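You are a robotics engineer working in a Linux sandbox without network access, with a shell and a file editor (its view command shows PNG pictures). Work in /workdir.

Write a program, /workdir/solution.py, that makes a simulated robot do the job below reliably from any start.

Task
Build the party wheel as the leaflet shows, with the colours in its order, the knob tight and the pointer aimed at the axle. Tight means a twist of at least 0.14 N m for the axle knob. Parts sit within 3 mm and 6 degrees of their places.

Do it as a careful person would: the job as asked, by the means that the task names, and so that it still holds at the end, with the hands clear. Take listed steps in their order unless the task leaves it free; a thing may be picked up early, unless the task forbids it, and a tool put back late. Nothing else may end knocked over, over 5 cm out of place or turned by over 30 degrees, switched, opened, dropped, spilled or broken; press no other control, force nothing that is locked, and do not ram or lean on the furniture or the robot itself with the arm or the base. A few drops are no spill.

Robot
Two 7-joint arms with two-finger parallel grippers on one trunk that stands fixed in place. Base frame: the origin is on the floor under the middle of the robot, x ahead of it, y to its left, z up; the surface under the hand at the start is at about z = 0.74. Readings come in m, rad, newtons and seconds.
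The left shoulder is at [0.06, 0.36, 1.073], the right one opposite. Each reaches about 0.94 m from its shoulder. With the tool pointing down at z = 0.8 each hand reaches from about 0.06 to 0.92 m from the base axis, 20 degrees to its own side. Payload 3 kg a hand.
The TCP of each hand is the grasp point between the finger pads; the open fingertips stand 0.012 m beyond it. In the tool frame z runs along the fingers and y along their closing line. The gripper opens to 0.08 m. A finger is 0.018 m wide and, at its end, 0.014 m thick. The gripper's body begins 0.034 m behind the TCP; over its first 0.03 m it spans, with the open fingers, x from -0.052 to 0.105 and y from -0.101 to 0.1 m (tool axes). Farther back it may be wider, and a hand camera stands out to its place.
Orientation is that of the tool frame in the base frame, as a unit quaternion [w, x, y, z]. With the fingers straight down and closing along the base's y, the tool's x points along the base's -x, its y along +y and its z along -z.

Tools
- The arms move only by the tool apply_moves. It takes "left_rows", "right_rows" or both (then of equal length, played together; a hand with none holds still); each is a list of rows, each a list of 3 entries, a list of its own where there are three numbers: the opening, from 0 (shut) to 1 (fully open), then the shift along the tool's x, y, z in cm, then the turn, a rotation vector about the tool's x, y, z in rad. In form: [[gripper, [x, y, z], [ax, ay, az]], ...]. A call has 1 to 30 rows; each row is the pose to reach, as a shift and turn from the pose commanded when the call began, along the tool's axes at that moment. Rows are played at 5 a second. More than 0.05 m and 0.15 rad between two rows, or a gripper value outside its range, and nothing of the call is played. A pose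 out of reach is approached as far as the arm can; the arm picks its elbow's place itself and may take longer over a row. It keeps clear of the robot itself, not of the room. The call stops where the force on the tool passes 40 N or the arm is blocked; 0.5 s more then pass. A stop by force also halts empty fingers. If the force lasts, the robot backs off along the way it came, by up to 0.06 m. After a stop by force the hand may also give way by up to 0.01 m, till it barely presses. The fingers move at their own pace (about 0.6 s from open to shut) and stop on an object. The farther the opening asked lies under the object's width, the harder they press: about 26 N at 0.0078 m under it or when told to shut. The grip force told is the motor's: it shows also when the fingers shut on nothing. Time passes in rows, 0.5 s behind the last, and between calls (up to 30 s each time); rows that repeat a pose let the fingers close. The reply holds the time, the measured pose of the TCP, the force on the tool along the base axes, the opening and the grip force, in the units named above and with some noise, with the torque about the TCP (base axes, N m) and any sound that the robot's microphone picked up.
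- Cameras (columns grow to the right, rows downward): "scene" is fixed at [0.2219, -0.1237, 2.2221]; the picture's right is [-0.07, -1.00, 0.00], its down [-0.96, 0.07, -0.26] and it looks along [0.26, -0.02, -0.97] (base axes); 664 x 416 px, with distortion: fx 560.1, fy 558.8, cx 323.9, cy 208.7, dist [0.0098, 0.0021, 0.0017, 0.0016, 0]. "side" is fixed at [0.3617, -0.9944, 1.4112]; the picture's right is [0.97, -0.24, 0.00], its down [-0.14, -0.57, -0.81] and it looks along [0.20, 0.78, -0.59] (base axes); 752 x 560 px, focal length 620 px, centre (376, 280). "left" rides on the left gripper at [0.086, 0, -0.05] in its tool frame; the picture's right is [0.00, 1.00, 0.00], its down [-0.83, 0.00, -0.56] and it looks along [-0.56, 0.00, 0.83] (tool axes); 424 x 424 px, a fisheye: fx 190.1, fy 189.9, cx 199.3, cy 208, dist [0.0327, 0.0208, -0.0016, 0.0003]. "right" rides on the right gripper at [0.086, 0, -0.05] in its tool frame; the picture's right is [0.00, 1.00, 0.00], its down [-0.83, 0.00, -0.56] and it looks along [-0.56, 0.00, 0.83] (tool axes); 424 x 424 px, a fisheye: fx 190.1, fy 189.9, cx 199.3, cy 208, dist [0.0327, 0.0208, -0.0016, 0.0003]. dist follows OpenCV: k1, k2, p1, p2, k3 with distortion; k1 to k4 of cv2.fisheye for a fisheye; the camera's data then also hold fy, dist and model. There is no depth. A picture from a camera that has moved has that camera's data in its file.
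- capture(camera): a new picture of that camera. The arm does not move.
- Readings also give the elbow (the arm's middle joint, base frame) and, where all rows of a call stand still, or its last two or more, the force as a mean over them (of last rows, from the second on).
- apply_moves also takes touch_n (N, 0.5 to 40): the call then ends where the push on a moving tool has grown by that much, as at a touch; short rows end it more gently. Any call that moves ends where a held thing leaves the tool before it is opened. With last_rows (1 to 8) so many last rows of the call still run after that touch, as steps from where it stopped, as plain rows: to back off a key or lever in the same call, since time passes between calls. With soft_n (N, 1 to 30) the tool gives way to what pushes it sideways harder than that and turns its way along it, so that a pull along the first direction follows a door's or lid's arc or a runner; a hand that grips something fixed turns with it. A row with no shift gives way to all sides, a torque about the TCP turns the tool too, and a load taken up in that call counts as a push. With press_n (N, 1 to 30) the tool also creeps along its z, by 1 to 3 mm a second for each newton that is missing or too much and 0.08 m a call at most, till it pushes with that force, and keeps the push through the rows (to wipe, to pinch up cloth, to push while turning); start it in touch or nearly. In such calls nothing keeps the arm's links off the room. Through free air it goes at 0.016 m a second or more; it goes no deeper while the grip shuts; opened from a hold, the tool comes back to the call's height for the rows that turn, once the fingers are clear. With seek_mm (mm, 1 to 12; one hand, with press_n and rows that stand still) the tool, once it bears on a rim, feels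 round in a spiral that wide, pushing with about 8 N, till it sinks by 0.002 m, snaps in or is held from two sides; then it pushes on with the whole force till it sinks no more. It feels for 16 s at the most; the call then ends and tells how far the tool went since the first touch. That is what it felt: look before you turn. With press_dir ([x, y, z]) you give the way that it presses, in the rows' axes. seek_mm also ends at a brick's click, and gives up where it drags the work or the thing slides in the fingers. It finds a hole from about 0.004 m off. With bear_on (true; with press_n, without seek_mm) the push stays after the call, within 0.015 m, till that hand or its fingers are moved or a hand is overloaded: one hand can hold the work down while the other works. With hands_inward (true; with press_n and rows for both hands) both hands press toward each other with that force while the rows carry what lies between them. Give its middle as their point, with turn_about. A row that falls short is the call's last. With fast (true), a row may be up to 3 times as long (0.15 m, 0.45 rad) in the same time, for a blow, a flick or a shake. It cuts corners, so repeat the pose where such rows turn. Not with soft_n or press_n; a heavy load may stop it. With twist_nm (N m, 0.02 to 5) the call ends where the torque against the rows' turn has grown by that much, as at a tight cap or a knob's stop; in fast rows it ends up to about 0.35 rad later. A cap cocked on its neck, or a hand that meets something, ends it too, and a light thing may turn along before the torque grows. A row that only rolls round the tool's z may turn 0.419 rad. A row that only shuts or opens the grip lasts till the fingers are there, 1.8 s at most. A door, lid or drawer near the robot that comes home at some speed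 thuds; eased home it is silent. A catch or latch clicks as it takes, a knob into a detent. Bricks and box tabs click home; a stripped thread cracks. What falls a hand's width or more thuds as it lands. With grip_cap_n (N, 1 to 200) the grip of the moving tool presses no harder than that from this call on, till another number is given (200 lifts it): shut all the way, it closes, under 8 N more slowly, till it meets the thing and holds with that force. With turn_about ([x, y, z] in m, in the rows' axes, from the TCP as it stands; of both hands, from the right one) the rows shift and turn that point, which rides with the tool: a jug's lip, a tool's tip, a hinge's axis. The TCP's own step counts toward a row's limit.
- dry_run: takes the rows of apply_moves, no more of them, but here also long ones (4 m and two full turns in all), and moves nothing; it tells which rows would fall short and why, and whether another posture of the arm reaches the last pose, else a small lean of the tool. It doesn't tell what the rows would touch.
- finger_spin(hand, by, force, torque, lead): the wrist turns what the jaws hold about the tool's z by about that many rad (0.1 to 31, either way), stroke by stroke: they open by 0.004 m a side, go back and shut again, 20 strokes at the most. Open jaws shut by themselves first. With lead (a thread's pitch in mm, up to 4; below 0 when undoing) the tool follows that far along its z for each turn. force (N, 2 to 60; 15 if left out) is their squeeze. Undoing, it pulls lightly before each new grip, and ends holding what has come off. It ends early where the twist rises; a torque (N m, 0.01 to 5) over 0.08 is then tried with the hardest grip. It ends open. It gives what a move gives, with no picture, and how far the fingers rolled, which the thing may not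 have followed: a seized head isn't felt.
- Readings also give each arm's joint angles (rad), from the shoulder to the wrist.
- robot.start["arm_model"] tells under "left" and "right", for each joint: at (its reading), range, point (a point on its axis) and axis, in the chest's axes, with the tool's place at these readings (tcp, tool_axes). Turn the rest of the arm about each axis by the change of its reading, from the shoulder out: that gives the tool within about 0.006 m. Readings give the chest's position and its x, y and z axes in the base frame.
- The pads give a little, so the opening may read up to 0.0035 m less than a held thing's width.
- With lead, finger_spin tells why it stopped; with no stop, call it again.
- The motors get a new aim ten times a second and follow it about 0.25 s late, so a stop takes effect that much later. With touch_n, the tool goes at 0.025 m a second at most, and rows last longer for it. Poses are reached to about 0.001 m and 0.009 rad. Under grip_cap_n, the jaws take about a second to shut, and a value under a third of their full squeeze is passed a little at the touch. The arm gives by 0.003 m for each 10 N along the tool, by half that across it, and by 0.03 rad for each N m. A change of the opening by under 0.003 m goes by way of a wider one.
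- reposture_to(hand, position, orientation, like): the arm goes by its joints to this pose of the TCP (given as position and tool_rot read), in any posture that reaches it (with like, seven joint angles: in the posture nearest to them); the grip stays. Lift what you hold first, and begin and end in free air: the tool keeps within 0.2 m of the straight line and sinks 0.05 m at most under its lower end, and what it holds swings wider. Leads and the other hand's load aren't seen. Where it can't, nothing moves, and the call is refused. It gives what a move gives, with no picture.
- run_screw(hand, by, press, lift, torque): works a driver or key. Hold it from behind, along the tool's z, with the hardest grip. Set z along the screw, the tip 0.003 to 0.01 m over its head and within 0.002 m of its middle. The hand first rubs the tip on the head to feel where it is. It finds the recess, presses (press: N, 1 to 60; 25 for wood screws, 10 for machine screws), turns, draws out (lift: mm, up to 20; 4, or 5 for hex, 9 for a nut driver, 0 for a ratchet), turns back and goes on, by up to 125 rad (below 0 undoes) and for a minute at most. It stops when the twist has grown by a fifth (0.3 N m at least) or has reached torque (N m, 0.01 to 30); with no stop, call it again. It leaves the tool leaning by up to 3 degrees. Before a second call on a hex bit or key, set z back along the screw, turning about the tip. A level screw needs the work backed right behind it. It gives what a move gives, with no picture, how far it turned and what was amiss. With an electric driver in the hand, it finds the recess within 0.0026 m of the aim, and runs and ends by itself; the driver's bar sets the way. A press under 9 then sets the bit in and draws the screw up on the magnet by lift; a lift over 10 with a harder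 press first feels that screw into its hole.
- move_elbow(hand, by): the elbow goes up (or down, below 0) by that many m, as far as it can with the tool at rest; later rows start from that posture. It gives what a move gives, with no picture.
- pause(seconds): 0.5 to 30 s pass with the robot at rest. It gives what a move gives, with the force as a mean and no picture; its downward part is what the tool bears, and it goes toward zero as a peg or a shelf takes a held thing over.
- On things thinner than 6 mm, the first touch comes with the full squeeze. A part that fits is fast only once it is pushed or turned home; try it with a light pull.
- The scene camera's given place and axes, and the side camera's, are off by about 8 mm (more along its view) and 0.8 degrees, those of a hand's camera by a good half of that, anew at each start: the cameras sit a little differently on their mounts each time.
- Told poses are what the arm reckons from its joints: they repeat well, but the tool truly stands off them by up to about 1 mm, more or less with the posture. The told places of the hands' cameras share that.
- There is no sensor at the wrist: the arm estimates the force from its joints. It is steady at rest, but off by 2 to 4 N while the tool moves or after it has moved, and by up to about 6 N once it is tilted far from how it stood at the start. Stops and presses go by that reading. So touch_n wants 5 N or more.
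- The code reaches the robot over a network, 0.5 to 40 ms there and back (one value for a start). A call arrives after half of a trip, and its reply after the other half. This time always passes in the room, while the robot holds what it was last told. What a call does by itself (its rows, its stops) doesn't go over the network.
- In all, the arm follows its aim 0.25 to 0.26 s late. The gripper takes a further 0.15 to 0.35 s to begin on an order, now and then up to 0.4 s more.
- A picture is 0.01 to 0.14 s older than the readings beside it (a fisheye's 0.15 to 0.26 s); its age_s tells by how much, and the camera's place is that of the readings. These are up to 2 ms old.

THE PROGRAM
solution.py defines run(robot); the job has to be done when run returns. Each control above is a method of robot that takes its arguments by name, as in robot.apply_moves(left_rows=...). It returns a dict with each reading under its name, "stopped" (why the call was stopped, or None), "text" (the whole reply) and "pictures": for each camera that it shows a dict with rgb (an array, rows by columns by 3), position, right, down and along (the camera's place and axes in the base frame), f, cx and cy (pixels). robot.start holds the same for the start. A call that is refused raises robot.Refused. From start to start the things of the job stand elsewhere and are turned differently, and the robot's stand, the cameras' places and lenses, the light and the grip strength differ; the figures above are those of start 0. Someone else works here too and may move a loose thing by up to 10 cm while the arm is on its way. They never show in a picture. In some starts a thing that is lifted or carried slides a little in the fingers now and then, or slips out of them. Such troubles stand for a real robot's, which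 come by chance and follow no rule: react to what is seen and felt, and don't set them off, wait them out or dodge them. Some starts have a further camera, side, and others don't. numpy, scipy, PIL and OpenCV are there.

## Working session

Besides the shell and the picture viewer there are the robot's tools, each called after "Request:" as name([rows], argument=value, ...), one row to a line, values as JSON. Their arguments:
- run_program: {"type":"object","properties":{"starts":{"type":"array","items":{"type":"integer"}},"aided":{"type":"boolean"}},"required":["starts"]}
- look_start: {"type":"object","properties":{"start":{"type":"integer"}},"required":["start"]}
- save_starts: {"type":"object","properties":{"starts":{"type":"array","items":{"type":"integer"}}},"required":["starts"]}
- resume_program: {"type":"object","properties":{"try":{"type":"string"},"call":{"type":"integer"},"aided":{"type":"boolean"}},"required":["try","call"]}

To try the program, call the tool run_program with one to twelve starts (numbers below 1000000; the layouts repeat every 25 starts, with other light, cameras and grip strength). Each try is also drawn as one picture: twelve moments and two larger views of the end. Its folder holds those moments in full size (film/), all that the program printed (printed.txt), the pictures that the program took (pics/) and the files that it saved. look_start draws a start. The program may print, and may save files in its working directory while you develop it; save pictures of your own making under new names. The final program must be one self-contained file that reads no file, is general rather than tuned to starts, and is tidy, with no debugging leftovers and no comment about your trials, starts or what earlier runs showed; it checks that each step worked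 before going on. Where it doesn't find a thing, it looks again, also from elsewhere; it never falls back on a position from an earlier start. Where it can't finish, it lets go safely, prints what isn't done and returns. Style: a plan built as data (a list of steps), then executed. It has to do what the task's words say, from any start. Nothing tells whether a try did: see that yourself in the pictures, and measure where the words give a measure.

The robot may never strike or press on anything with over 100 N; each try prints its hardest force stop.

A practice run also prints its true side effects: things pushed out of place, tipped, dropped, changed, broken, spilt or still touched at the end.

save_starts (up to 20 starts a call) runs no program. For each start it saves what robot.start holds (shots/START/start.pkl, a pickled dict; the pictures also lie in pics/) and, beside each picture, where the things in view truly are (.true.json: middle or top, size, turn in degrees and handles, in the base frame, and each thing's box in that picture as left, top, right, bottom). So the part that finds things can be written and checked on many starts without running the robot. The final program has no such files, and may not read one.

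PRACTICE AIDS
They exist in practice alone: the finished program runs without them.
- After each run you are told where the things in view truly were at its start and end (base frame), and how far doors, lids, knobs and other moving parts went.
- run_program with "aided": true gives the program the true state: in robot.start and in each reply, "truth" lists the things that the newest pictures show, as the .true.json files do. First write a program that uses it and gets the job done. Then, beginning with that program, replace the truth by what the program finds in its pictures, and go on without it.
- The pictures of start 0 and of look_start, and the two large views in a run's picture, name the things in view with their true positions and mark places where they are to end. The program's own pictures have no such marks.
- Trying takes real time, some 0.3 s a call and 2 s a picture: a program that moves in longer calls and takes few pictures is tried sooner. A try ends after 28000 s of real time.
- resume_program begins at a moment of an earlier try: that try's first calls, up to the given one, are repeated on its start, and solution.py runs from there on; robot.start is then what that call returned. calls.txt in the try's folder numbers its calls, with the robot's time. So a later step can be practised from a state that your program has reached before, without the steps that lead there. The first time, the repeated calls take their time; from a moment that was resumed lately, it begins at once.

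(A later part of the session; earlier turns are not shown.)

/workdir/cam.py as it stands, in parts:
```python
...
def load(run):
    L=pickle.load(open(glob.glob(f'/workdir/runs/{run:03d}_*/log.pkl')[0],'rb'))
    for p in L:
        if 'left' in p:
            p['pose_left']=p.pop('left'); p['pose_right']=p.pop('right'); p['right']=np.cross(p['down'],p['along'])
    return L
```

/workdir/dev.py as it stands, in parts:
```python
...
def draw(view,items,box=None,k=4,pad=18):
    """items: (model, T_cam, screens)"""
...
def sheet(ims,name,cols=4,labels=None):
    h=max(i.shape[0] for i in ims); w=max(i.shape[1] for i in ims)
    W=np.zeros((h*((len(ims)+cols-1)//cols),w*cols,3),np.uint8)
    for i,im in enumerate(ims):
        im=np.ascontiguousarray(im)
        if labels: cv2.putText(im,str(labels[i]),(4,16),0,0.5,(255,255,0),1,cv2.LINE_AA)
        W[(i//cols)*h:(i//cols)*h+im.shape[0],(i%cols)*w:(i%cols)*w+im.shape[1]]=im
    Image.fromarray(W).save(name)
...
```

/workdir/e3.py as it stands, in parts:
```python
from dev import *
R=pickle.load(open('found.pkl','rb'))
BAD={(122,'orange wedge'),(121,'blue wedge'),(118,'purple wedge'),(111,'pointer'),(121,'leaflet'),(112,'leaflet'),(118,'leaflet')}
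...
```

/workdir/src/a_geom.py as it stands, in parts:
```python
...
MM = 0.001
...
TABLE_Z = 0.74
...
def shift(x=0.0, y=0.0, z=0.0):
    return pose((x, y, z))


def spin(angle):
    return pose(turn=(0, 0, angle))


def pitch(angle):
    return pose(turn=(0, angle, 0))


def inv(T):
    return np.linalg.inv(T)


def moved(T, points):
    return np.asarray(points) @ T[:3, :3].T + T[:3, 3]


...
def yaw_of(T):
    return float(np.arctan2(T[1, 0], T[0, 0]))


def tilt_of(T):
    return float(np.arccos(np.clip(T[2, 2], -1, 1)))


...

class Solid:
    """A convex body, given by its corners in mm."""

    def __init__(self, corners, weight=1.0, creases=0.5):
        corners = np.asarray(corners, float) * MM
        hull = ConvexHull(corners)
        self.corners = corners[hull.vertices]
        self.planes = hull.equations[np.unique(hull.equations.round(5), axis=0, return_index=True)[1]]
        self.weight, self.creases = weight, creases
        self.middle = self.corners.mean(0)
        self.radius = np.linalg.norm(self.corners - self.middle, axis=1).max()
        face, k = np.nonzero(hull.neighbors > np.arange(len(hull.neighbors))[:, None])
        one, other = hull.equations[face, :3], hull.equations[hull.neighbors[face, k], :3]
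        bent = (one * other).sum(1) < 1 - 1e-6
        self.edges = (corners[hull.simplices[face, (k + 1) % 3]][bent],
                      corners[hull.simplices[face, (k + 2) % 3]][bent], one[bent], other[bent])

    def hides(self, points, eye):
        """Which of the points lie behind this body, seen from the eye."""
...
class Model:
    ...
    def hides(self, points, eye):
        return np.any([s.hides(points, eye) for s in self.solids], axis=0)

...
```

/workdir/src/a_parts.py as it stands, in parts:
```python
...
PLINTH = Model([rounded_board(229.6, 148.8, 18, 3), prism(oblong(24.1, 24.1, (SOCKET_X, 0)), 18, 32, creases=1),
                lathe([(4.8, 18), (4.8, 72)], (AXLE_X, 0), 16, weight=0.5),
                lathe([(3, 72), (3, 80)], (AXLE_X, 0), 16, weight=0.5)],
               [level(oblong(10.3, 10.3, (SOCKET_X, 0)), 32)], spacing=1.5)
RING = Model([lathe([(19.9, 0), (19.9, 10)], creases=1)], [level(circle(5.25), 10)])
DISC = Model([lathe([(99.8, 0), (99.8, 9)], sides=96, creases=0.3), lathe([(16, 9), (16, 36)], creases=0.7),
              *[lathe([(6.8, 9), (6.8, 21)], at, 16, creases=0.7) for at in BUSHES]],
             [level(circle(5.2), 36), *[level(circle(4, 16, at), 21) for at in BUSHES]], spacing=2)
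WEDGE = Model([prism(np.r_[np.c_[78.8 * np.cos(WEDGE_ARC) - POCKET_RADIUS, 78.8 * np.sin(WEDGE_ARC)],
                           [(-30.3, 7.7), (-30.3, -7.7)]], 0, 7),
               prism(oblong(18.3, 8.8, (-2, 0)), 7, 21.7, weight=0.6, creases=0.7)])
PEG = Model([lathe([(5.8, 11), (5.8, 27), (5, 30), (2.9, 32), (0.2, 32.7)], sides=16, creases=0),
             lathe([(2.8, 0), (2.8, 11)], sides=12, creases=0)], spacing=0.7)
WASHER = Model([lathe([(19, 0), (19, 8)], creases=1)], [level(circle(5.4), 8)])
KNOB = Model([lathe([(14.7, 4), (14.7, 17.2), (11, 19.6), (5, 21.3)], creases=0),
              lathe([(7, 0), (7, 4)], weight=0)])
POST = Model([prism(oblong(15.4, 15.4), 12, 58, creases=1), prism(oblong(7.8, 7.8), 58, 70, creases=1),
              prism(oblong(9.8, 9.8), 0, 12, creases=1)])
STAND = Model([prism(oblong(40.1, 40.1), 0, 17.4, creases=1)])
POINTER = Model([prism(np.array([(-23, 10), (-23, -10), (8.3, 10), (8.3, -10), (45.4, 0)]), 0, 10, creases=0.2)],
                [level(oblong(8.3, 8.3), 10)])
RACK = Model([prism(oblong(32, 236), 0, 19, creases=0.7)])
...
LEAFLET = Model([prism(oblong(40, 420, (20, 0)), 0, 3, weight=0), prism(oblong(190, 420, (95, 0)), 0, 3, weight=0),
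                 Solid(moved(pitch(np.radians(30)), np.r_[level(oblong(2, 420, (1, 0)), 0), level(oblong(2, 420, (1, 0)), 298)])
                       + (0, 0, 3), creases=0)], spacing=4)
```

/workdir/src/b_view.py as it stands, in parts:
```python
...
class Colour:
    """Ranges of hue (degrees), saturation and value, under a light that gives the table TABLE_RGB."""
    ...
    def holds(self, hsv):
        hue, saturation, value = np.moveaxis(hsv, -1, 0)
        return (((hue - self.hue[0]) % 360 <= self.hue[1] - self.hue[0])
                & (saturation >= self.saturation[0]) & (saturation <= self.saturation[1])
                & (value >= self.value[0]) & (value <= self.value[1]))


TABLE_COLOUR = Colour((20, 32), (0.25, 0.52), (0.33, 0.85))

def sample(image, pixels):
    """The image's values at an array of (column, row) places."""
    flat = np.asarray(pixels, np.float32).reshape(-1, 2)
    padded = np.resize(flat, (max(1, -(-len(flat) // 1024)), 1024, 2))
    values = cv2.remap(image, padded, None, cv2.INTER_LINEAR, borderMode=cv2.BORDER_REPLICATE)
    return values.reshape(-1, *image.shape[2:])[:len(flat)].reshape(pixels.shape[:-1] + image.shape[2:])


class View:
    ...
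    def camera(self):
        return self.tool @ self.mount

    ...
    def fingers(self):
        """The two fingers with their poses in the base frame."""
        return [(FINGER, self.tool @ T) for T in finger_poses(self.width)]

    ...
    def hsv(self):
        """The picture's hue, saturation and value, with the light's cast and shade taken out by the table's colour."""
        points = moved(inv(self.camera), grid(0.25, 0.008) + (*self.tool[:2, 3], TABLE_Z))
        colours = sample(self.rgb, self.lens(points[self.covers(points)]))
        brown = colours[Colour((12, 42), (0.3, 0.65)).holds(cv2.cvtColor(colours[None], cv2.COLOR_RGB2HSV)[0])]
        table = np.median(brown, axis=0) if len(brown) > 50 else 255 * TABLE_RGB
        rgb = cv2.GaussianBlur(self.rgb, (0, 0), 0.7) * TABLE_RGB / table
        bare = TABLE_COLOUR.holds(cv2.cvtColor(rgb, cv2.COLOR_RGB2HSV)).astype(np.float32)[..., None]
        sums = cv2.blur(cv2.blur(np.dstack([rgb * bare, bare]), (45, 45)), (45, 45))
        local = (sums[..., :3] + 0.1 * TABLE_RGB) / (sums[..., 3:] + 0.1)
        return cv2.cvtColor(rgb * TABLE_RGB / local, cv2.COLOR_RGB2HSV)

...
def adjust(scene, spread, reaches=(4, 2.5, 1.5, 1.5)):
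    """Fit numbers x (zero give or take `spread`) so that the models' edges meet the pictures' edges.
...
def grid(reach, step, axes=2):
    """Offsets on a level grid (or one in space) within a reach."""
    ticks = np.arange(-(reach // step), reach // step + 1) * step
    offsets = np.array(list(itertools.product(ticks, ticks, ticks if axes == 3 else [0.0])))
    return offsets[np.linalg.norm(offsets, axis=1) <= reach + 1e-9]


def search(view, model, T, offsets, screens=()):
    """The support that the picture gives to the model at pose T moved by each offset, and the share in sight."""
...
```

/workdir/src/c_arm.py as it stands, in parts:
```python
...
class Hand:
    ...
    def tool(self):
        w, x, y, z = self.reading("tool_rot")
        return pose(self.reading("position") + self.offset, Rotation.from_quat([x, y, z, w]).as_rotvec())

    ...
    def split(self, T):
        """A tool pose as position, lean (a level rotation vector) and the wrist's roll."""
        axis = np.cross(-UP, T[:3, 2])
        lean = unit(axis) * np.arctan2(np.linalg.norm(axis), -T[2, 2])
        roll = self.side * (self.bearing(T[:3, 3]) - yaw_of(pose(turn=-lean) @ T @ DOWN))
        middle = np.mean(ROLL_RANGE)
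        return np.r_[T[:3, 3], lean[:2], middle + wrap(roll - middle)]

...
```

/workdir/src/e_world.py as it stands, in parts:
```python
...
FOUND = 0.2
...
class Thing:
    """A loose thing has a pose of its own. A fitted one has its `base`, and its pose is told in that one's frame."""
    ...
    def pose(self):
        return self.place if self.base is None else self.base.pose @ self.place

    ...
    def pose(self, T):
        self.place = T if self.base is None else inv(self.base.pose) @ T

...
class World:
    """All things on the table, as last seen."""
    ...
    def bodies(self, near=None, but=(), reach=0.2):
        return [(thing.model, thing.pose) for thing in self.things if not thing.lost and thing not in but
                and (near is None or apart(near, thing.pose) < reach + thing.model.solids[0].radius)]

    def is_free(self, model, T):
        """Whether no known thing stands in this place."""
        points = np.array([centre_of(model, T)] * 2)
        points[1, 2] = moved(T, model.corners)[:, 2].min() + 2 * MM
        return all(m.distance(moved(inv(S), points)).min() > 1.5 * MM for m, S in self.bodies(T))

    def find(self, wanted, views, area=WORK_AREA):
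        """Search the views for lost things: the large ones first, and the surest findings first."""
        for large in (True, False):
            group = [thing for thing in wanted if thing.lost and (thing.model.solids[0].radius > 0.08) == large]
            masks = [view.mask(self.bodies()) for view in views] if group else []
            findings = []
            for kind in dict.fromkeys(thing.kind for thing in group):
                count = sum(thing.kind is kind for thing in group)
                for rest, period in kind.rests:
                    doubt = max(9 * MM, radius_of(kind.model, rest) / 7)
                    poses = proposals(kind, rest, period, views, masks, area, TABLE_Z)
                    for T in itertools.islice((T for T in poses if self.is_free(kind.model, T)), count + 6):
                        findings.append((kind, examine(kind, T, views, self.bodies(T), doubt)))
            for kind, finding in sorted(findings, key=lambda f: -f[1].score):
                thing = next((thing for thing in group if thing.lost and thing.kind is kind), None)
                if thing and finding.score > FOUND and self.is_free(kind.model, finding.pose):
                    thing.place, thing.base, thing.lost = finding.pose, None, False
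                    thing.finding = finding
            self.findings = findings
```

View /workdir/v/a.png

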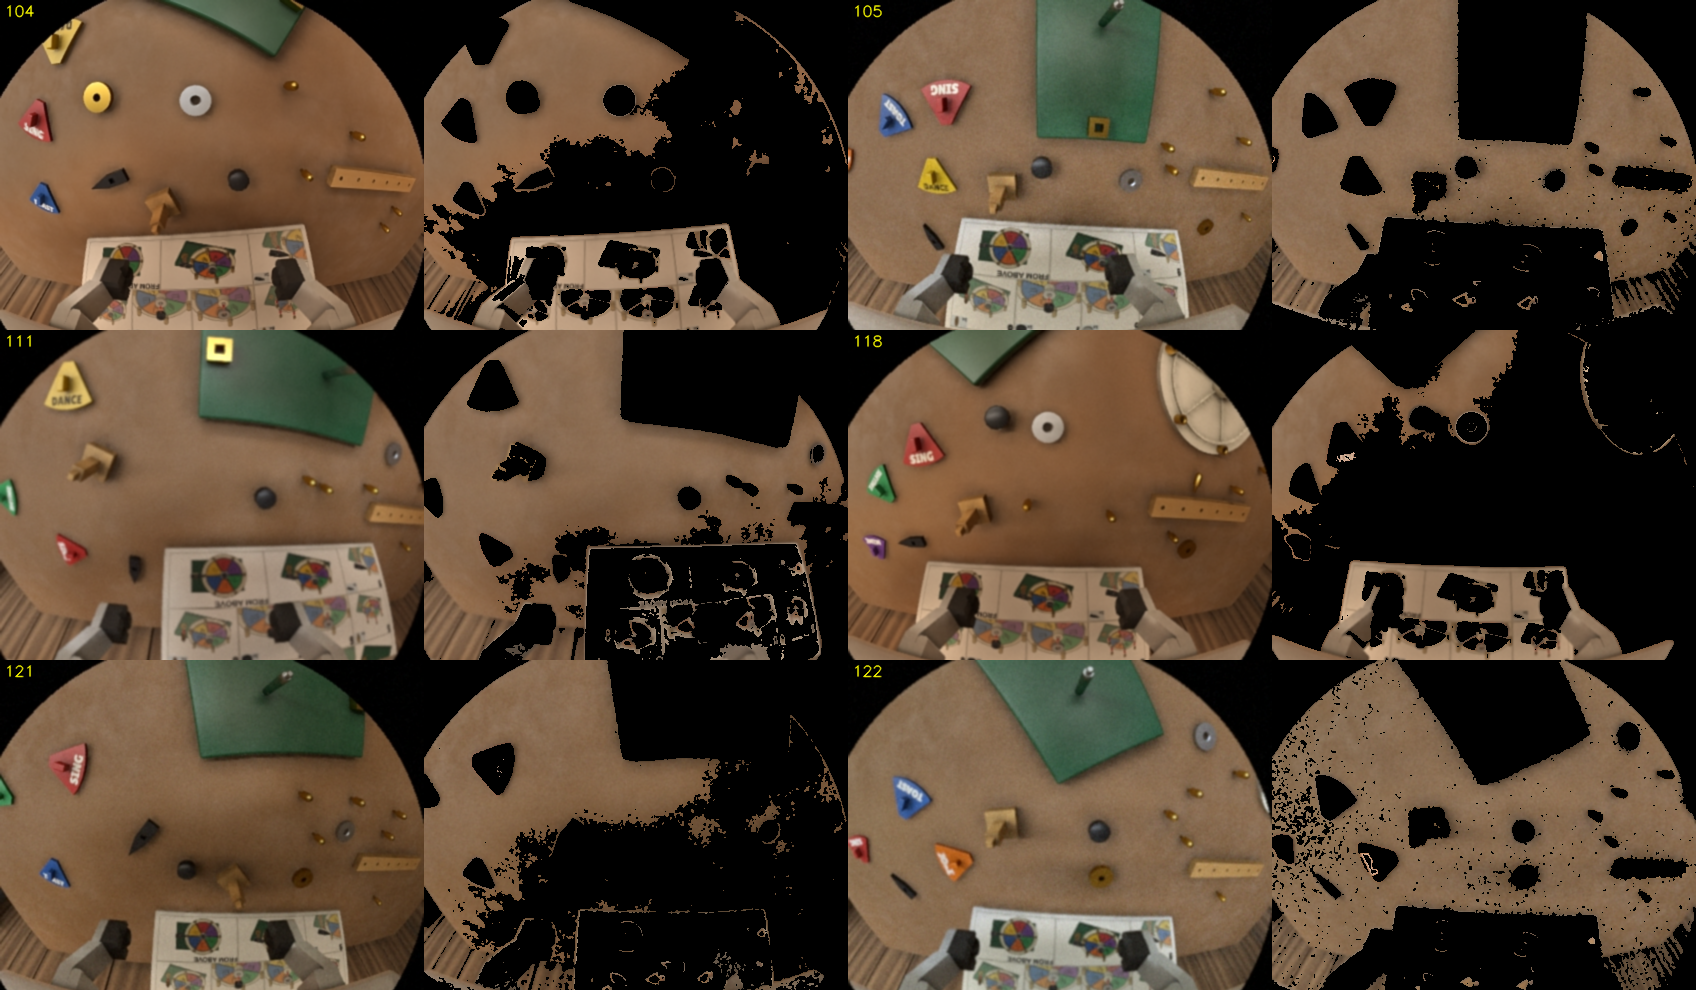

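```bash
cd /workdir; python - <<'E'
s=open('src/b_view.py').read()
s=s.replace("points = moved(inv(self.camera), grid(0.25, 0.008) + (*self.tool[:2, 3], TABLE_Z))","points = moved(inv(self.camera), (grid(0.28, 0.008) + (0.58, self.tool[1, 3], TABLE_Z)).clip(None, (1, 0.42, 1)))")
s=s.replace("Colour((12, 42), (0.3, 0.65))","Colour((12, 42), (0.36, 0.7))")
s=s.replace("Colour((20, 32), (0.25, 0.52), (0.33, 0.85))","Colour((20, 34), (0.27, 0.58), (0.28, 0.85))")
open('src/b_view.py','w').write(s)
E
python e3.py
```

```text
leaflet        66 pix 10/50/90 [28.64 36.46 61.58] [0.03 0.07 0.21] [0.59 0.8  0.88]  medians 1/99 [ 27.3  104.45] [0.02 0.17] [0.7  0.87]
plinth         65 pix 10/50/90 [115.81 135.05 141.46] [0.23 0.4  0.48] [0.25 0.34 0.44]  medians 1/99 [110.96 141.87] [0.18 0.47] [0.26 0.49]
disc           64 pix 10/50/90 [31.61 39.29 47.13] [0.1  0.17 0.33] [0.52 0.73 0.88]  medians 1/99 [28.92 53.8 ] [0.09 0.37] [0.58 0.91]
rack           70 pix 10/50/90 [31.49 32.93 34.38] [0.45 0.49 0.56] [0.54 0.7  0.75]  medians 1/99 [31.4  34.93] [0.44 0.61] [0.58 0.76]
red wedge      70 pix 10/50/90 [-0.05  2.6   7.34] [0.16 0.5  0.71] [0.55 0.69 0.84]  medians 1/99 [-0.11 17.7 ] [0.26 0.67] [0.63 0.78]
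orange wedge   65 pix 10/50/90 [21.48 23.91 26.51] [0.22 0.62 0.84] [0.62 0.77 0.86]  medians 1/99 [21.69 29.7 ] [0.42 0.78] [0.68 0.84]
yellow wedge   66 pix 10/50/90 [44.68 46.98 48.43] [0.58 0.72 0.82] [0.6  0.76 0.83]  medians 1/99 [44.3  52.24] [0.45 0.81] [0.64 0.82]
green wedge    71 pix 10/50/90 [126.19 137.02 141.72] [0.2  0.43 0.6 ] [0.45 0.57 0.72]  medians 1/99 [126.46 142.35] [0.27 0.54] [0.52 0.66]
blue wedge     67 pix 10/50/90 [-140.48 -138.8  -135.65] [0.22 0.48 0.68] [0.5  0.64 0.8 ]  medians 1/99 [-140.23 -136.31] [0.31 0.64] [0.57 0.71]
purple wedge   60 pix 10/50/90 [-92.55 -86.54 -78.69] [0.12 0.35 0.54] [0.44 0.59 0.8 ]  medians 1/99 [-90.76 -75.57] [0.21 0.48] [0.51 0.68]
stand          66 pix 10/50/90 [30.34 32.59 34.35] [0.45 0.51 0.61] [0.37 0.58 0.68]  medians 1/99 [30.27 34.1 ] [0.46 0.58] [0.43 0.67]
table          66 pix 10/50/90 [26.84 27.86 29.43] [0.38 0.41 0.46] [0.51 0.56 0.58]  medians 1/99 [27.13 29.23] [0.38 0.47] [0.48 0.58]
pointer        68 pix 10/50/90 [-39.74  14.52  27.75] [0.04 0.12 0.38] [0.11 0.17 0.23]  medians 1/99 [-30.88  27.45] [0.05 0.39] [0.13 0.29]
knob           72 pix 10/50/90 [-134.13  -52.27   21.63] [0.02 0.04 0.12] [0.17 0.21 0.38]  medians 1/99 [-135.48   21.16] [0.01 0.11] [0.15 0.35]
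washer         72 pix 10/50/90 [-127.04   20.94   29.25] [0.02 0.08 0.22] [0.29 0.45 0.68]  medians 1/99 [-146.19   28.32] [0.02 0.18] [0.35 0.89]
ring           73 pix 10/50/90 [31.87 35.68 39.51] [0.67 0.8  0.92] [0.25 0.37 0.54]  medians 1/99 [29.6  63.25] [0.18 0.92] [0.28 0.91]
post           51 pix 10/50/90 [29.81 31.83 33.37] [0.49 0.55 0.65] [0.37 0.58 0.67]  medians 1/99 [29.17 33.43] [0.47 0.74] [0.31 0.7 ]
peg            383 pix 10/50/90 [33.23 37.99 43.63] [0.42 0.64 0.88] [0.38 0.53 0.78]  medians 1/99 [33.44 42.95] [0.47 0.87] [0.39 0.71]
peg lying      5 pix 10/50/90 [32.51 35.38 43.89] [0.48 0.76 0.87] [0.38 0.44 0.83]  medians 1/99 [34.07 41.16] [0.54 0.82] [0.4  0.69]
```

```bash
cd /workdir; cat > src/d_find.py <<'E'


# ---------------------------------------------------------------- finding things

WORK_AREA = np.array([(0.27, -0.88), (1.05, 0.6)])
BRASS = (Colour((28, 70), (0.6, 1), (0.15, 9)), Colour((35, 70), (0.15, 1), (0.5, 9)))
WOOD = (Colour((29.8, 38), (0.44, 0.76), (0.28, 1)),)
BLACK = (Colour(saturation=(0, 0.42), value=(0, 0.3)), Colour(saturation=(0, 0.2), value=(0, 0.42)))
WEDGE_COLOURS = {"red": (Colour((-12, 15), (0.22, 1), (0.33, 9)),),
                 "orange": (Colour((16, 27), (0.5, 1), (0.45, 9)), Colour((16, 31), (0.36, 1), (0.7, 9))),
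                 "yellow": (Colour((42, 58), (0.35, 1), (0.42, 9)),),
                 "green": (Colour((110, 155), (0.18, 1), (0.3, 9)),),
                 "blue": (Colour((205, 235), (0.18, 1), (0.25, 9)),),
                 "purple": (Colour((255, 300), (0.14, 1), (0.25, 9)),)}


@dataclass(eq=False)
class Kind:
    """What a thing looks like. `rests` are the ways it can lie, each with the range of turns that look different."""
    model: Model
    colours: tuple
    rests: list

    def coloured(self, hsv):
        return np.any([colour.holds(hsv) for colour in self.colours], axis=0)

    def turns(self, T):
        """The range of turns that look different when the thing lies as in this pose."""
        return min(self.rests, key=lambda rest: abs(tilt_of(rest[0]) - tilt_of(T)))[1]


def upright(turns, first=0):
    return [(spin(np.radians(first)), np.radians(turns))]


def lying(half_width, middle):
    return [(shift(z=half_width * MM) @ pitch(np.pi / 2) @ shift(z=-middle * MM), 2 * np.pi)]


KINDS = {
    "leaflet": Kind(LEAFLET, (Colour(saturation=(0, 0.2), value=(0.4, 9)),), upright(90, first=-45)),
    "plinth": Kind(PLINTH, (Colour((95, 155), (0.12, 1), (0.12, 0.65)),), upright(360)),
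    "disc": Kind(DISC, (Colour((15, 100), (0, 0.3), (0.45, 9)),), upright(60)),
    "rack": Kind(RACK, WOOD, upright(180)),
    **{f"{name} wedge": Kind(WEDGE, colours, upright(360)) for name, colours in WEDGE_COLOURS.items()},
    "stand": Kind(STAND, WOOD, upright(90)),
    "pointer": Kind(POINTER, BLACK, upright(360)),
    "knob": Kind(KNOB, BLACK, upright(0)),
    "washer": Kind(WASHER, (Colour(saturation=(0, 0.26), value=(0.25, 9)),), upright(0)),
    "ring": Kind(RING, BRASS, upright(0)),
    "post": Kind(POST, WOOD, upright(90) + lying(7.7, 35)),
    "peg": Kind(PEG, BRASS, upright(0) + lying(5.8, 19)),
}


def centre_of(model, T):
    return moved(T, model.solids[0].middle)


def radius_of(model, T):
    """How far a model's main body spreads, seen from above."""
    return np.linalg.norm((moved(T, model.solids[0].corners) - centre_of(model, T))[:, :2], axis=1).max()


def proposals(kind, rest, views, masks, area, floor):
    """Poses, best first, at which the pictures show a patch of the kind's colour and footprint on the table."""
    middle, radius = centre_of(kind.model, rest), radius_of(kind.model, rest)
    body = moved(rest, kind.model.solids[0].corners) - middle
    cell = max(2 * MM, radius / 20)
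    xs, ys = (np.arange(low - radius, high + radius, cell) for low, high in area.T)
    ground = np.dstack([*np.meshgrid(xs, ys), np.full((len(ys), len(xs)), floor + middle[2])])
    total, weight = 0, 0.03
    for view, mask in zip(views, masks):
        detail, pixels = view.detail(ground)
        detail = (detail * sample(mask, pixels))[..., None]
        layers = np.dstack([kind.coloured(view.hsv), TABLE_COLOUR.holds(view.hsv)]).astype(np.float32)
        total, weight = total + detail * sample(layers, pixels), weight + detail
    coloured, bare = cv2.split((total / weight).astype(np.float32))
    half = int(radius / cell) + 4
    yaws = np.arange(0, max(kind.turns(rest), 0.01) - 1e-6, np.radians(7.5))
    scores = []
    for yaw in yaws:
        inner = np.zeros((2 * half + 1,) * 2, np.float32)
        outline = moved(spin(yaw), body)[:, :2] / cell + half
        cv2.fillConvexPoly(inner, cv2.convexHull((outline * 16).astype(np.int32)), 1, shift=4)
        outer = cv2.dilate(inner, np.ones((7, 7))) - cv2.dilate(inner, np.ones((3, 3)))
        scores.append(cv2.filter2D(coloured, -1, inner / inner.sum() - 0.9 * outer / outer.sum()))
    best, turn = np.max(scores, axis=0), np.argmax(scores, axis=0)
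    if floor == TABLE_Z:
        best *= cv2.blur(bare, (2 * half + 7,) * 2) > 0.2
    peaks = np.argwhere((best == ndimage.maximum_filter(best, 7)) & (best > max(0.08, 0.25 * best.max())))
    return [shift(xs[i], ys[j], floor) @ spin(yaws[turn[j, i]]) @ shift(-middle[0], -middle[1]) @ rest
            for j, i in peaks[np.argsort(-best[tuple(peaks.T)])]]


def best_views(model, T, views, count=3):
    """The views that show a model best, with a weight for each."""
    corners = moved(T, model.corners[::max(1, len(model.corners) // 24)])
    details = np.array([view.detail(corners)[0].mean() for view in views])
    order = [i for i in np.argsort(-details)[:count] if details[i] > max(0.02, 0.25 * details.max())]
    return [views[i] for i in order], np.sqrt(details[order])


def fit(model, T, views, screens, spread, reaches=(4, 2.5, 1.5, 1.5)):
    """Refine a pose by the edges; `spread` is the doubt of a shift and of a turn about the model's middle."""
    middle, spread = pose(centre_of(model, T)), np.asarray(spread, float)
    cameras = [inv(view.camera) for view in views]
    hiding = [[(m, C @ S) for m, S in view.fingers() + list(screens)] for view, C in zip(views, cameras)]

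    def posed(x):
        full = np.zeros(6)
        full[spread > 0] = x
        return middle @ pose(full[:3], full[3:]) @ inv(middle) @ T

    x, supports = adjust(lambda x: [(view, model, C @ posed(x), H) for view, C, H in zip(views, cameras, hiding)],
                         spread[spread > 0], reaches)
    return posed(x), np.array(supports)


def sweep(model, T, views, weights, screens, offsets, yaws=(0,)):
    """Of a pose turned by each yaw and shifted by each offset, the one that the edges bear out best."""
    middle, tried = pose(centre_of(model, T)), []
    for yaw in yaws:
        turned = middle @ spin(yaw) @ inv(middle) @ T
        found = [search(view, model, turned, offsets, view.fingers() + screens) for view in views]
        support = sum(weight * share * support for weight, (support, share) in zip(weights, found))
        tried.append((support.max(), pose(offsets[support.argmax()]) @ turned))
    return max(tried, key=lambda t: t[0])[1]


def colour_share(kind, T, view, screens):
    """The share of the thing's main body that shows in its colour, and the share that is in sight."""
    body = kind.model.solids[0]
    picks = np.random.default_rng(0).integers(len(body.corners), size=(3, 80))
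    points = moved(T, body.middle + 0.9 * (body.corners[picks].mean(0) - body.middle))
    detail, pixels = view.detail(points)
    seen = detail > 0
    for model, S in screens:
        seen &= ~model.hides(moved(inv(S), points), moved(inv(S), view.camera[:3, 3]))
    return (kind.coloured(sample(view.hsv, pixels)) & seen).sum() / (seen.sum() + 1), seen.mean()


@dataclass
class Finding:
    """A pose, how well edges and colour bear it out (0 to 1), and how well the place was in sight."""
    pose: np.ndarray
    score: float = 0.0
    sight: float = 0.0


def examine(kind, T, views, screens, doubt=None):
    """Look for a thing within `doubt` of a pose, on the same level; with no doubt given, the pose is a rough guess."""
    model, radius, turns = kind.model, radius_of(kind.model, T), kind.turns(T)
    views, weights = best_views(model, T, views)
    if not views:
        return Finding(T)
    if doubt is None:
        doubt, step = max(9 * MM, radius / 7), min(0.2, max(0.04, 4 * MM / radius))
        yaws = np.arange(-turns / 2, turns / 2 + 1e-6, step)
        T = sweep(model, T, views[:2], weights, screens, grid(doubt, doubt / 6), yaws)
        if radius > 0.08:
            T = fit(model, T, views, screens, (doubt, doubt, 0, 0, 0, 0.05), (8, 6, 4, 2.5))[0]
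            slides = np.arange(-radius, radius, 1.5 * MM)[:, None] / 2
            T = sweep(model, T, views, weights, screens, np.r_[slides * T[:3, 0], slides * T[:3, 1]])
        doubt = 3 * MM
    swing = min(0.2, doubt / radius) if turns else 0
    T = sweep(model, T, views, weights, screens, grid(doubt, max(MM, doubt / 7)), sorted({-swing, 0, swing}))
    T, supports = fit(model, T, views, screens, (doubt, doubt, 0, 0, 0, swing), (3, 2, 1.5, 1.5))
    colours, shares = np.array([colour_share(kind, T, view, screens) for view in views]).T
    sight = weights * shares + 1e-9
    score = np.average(supports, weights=sight) * min(1.0, np.average(colours, weights=sight) / 0.35)
    return Finding(T, score * min(1.0, 2 * shares.max()), sight.max())
E
python - <<'E'
s=open('src/e_world.py').read()
i=s.index('    def find(')
s=s[:i]+'''    def find(self, wanted, views, area=WORK_AREA):
        """Search the views for lost things: the large ones first, and of these the surest first."""
        self.findings = []
        for size in (0.08, 0.015, 0):
            group = [thing for thing in wanted if thing.lost and thing.model.solids[0].radius > size]
            wanted = [thing for thing in wanted if thing not in group]
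            masks = [view.mask(self.bodies()) for view in views] if group else []
            findings = []
            for kind in dict.fromkeys(thing.kind for thing in group):
                count = sum(thing.kind is kind for thing in group)
                for rest, _ in kind.rests:
                    poses = (T for T in proposals(kind, rest, views, masks, area, TABLE_Z) if self.is_free(kind.model, T))
                    findings += [(kind, examine(kind, T, views, self.bodies(T))) for T in itertools.islice(poses, count + 3)]
            for kind, finding in sorted(findings, key=lambda f: -f[1].score):
                thing = next((thing for thing in group if thing.lost and thing.kind is kind), None)
                if thing and finding.score > FOUND and self.is_free(kind.model, finding.pose):
                    thing.place, thing.base, thing.lost = finding.pose, None, False
                    thing.finding = finding
            self.findings += findings
'''
open('src/e_world.py','w').write(s)
s=open('src/a_geom.py').read()
s=s.replace("self.middle = self.corners.mean(0)\n","self.middle = np.average(corners[hull.simplices].mean(1), axis=0, weights=areas(corners[hull.simplices]))\n")
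s=s.replace('''class Solid:''','''def areas(triangles):
    return np.linalg.norm(np.cross(triangles[:, 1] - triangles[:, 0], triangles[:, 2] - triangles[:, 0]), axis=1) / 2


class Solid:''')
open('src/a_geom.py','w').write(s)
E
export OMP_NUM_THREADS=1 OPENBLAS_NUM_THREADS=1; (python e5.py > e5.txt 2>&1 &) ; sleep 45; cat e5.txt
```

```text
100 39; 101 39; 
```

```bash
cd /workdir; sleep 200; cat e5.txt
```

```text
100 39; 101 39; 103 37; 102 41; 104 38; 105 39; 106 38; 107 37; 108 38; 109 41; 110 35; 111 34; 112 37; 113 36; 114 36; 115 36; 116 34; 117 36; 118 36; 119 36; 120 36; 121 36; 122 35; 123 35; 
```

```bash
cd /workdir; sleep 25; tail -18 e5.txt
```

```text
100 39; 101 39; 103 37; 102 41; 104 38; 105 39; 106 38; 107 37; 108 38; 109 41; 110 35; 111 34; 112 37; 113 36; 114 36; 115 36; 116 34; 117 36; 118 36; 119 36; 120 36; 121 36; 122 35; 123 35; 124 34; 
leaflet       err 0.0 [(118, 999)] low [(118, 0.0), (122, 0.77), (102, 0.78)] med 0.84 next 0.39
plinth        err 0.6 [] low [(105, 0.57), (122, 0.58), (102, 0.59)] med 0.63 next 0
disc          err 0.8 [] low [(104, 0.39), (119, 0.39), (114, 0.41)] med 0.53 next 0
rack          err 0.0 [] low [(122, 0.47), (109, 0.5), (120, 0.51)] med 0.58 next 0.11
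red wedge     err 0.9 [] low [(124, 0.53), (111, 0.55), (122, 0.56)] med 0.62 next 0
orange wedge  err 0.8 [] low [(122, 0.5), (121, 0.54), (113, 0.56)] med 0.6 next 0.12
yellow wedge  err 0.6 [] low [(105, 0.57), (122, 0.57), (121, 0.59)] med 0.64 next 0
green wedge   err 0.7 [] low [(108, 0.54), (124, 0.57), (122, 0.58)] med 0.64 next 0
blue wedge    err 0.8 [] low [(121, 0.53), (105, 0.58), (119, 0.59)] med 0.64 next 0
purple wedge  err 0.8 [] low [(122, 0.53), (121, 0.54), (119, 0.54)] med 0.62 next 0
stand         err 0.0 [] low [(105, 0.3), (121, 0.31), (122, 0.31)] med 0.4 next 0.09
pointer       err 0.0 [] low [(111, 0.51), (122, 0.53), (105, 0.55)] med 0.62 next 0.37
knob          err 0.0 [] low [(105, 0.61), (108, 0.63), (101, 0.64)] med 0.71 next 0.23
washer        err 0.8 [] low [(100, 0.43), (116, 0.49), (105, 0.49)] med 0.6 next 0
ring          err 0.9 [] low [(122, 0.48), (124, 0.54), (118, 0.54)] med 0.6 next 0
post          err 0.0 [] low [(116, 0.17), (100, 0.21), (105, 0.23)] med 0.31 next 0
peg           err 0.9 [(102, 3)] low [(100, 0.23), (118, 0.29), (102, 0.3)] med 0.44 next 0.33
```

```bash
cd /workdir; python - <<'E'
from dev import *
R=pickle.load(open('found.pkl','rb'))
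print([(x[0],x[1],round(x[4],2)) for x in R if x[4]>.18 and (x[1]!='peg' or x is [y for y in R if y[0]==x[0] and y[1]=='peg'][0])])
V=[v for v in views(118) if v.tag=='survey']; k=KINDS['leaflet']; rest=k.rests[0][0]
for T in proposals(k,rest,V,[v.mask([]) for v in V],WORK_AREA,.74)[:6]:
    f=examine(k,T,V,[]); print(T[:2,3],np.degrees(yaw_of(T)).round(),f.pose[:2,3],np.degrees(yaw_of(f.pose)).round(),f.score)
ims=[];lab=[]
for s in {x[0] for x in R if x[4]>.19 and x[1] in('peg',)}|{x[0] for x in R if x[4]>.3 and x[1] in('pointer',)}:
    V=[v for v in views(s) if v.tag=='survey']; W=World()
    for t,x in zip(W.things,[x for x in R if x[0]==s]):
        if x[5] is not None: t.place=x[5]; t.lost=False
    for name in('peg','pointer'):
        t=Thing(name,KINDS[name]); W.find([t],V)
        if not t.lost:
            for v in best_views(t.model,t.pose,V)[0]: ims.append(draw(v,[(t.model,inv(v.camera)@t.pose,())],k=200,pad=25)); lab.append(f'{s} {t.finding.score:.2f} {t.pose[0,3]:.2f} {t.pose[1,3]:.2f}')
sheet(ims,'v/a.png',8,lab)
E
```

```text
[(100, 'pointer', np.float64(0.34)), (100, 'peg', np.float64(0.18)), (101, 'pointer', np.float64(0.22)), (101, 'knob', np.float64(0.19)), (101, 'peg', np.float64(0.19)), (102, 'pointer', np.float64(0.37)), (102, 'knob', np.float64(0.19)), (102, 'peg', np.float64(0.22)), (103, 'pointer', np.float64(0.28)), (103, 'peg', np.float64(0.21)), (104, 'pointer', np.float64(0.28)), (104, 'peg', np.float64(0.19)), (105, 'peg', np.float64(0.33)), (106, 'pointer', np.float64(0.26)), (106, 'peg', np.float64(0.24)), (107, 'pointer', np.float64(0.28)), (107, 'peg', np.float64(0.19)), (108, 'pointer', np.float64(0.26)), (108, 'peg', np.float64(0.22)), (109, 'pointer', np.float64(0.28)), (110, 'leaflet', np.float64(0.39)), (110, 'pointer', np.float64(0.29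)), (110, 'peg', np.float64(0.23)), (111, 'pointer', np.float64(0.29)), (111, 'peg', np.float64(0.21)), (112, 'pointer', np.float64(0.29)), (112, 'peg', np.float64(0.18)), (113, 'pointer', np.float64(0.21)), (113, 'peg', np.float64(0.24)), (114, 'pointer', np.float64(0.24)), (114, 'peg', np.float64(0.24)), (115, 'pointer', np.float64(0.33)), (116, 'pointer', np.float64(0.23)), (116, 'peg', np.float64(0.18)), (117, 'pointer', np.float64(0.26)), (118, 'peg', np.float64(0.19)), (119, 'pointer', np.float64(0.21)), (120, 'pointer', np.float64(0.36)), (120, 'peg', np.float64(0.18)), (121, 'pointer', np.float64(0.27)), (121, 'peg', np.float64(0.21)), (122, 'pointer', np.float64(0.27)), (123, 'pointer', np.float64(0.28)), (123, 'knob', np.float64(0.23)), (123, 'peg', np.float64(0.28)), (124, 'peg', np.float64(0.22))]
[0.64  0.046] 8.0 [0.69  0.133] -18.0 0.018646476059340986
[ 0.569 -0.004] 30.0 [0.55  0.022] 11.0 0.0
[ 0.651 -0.007] 8.0 [0.656 0.02 ] -12.0 0.027197747570316122
[0.621 0.125] 23.0 [0.579 0.07 ] -16.0 0.15725442343352905
[0.578 0.23 ] 23.0 [0.582 0.257] 44.0 0.0
[ 0.914 -0.173] 0.0 [ 0.906 -0.165] -1.0 0.6993067023126157
```

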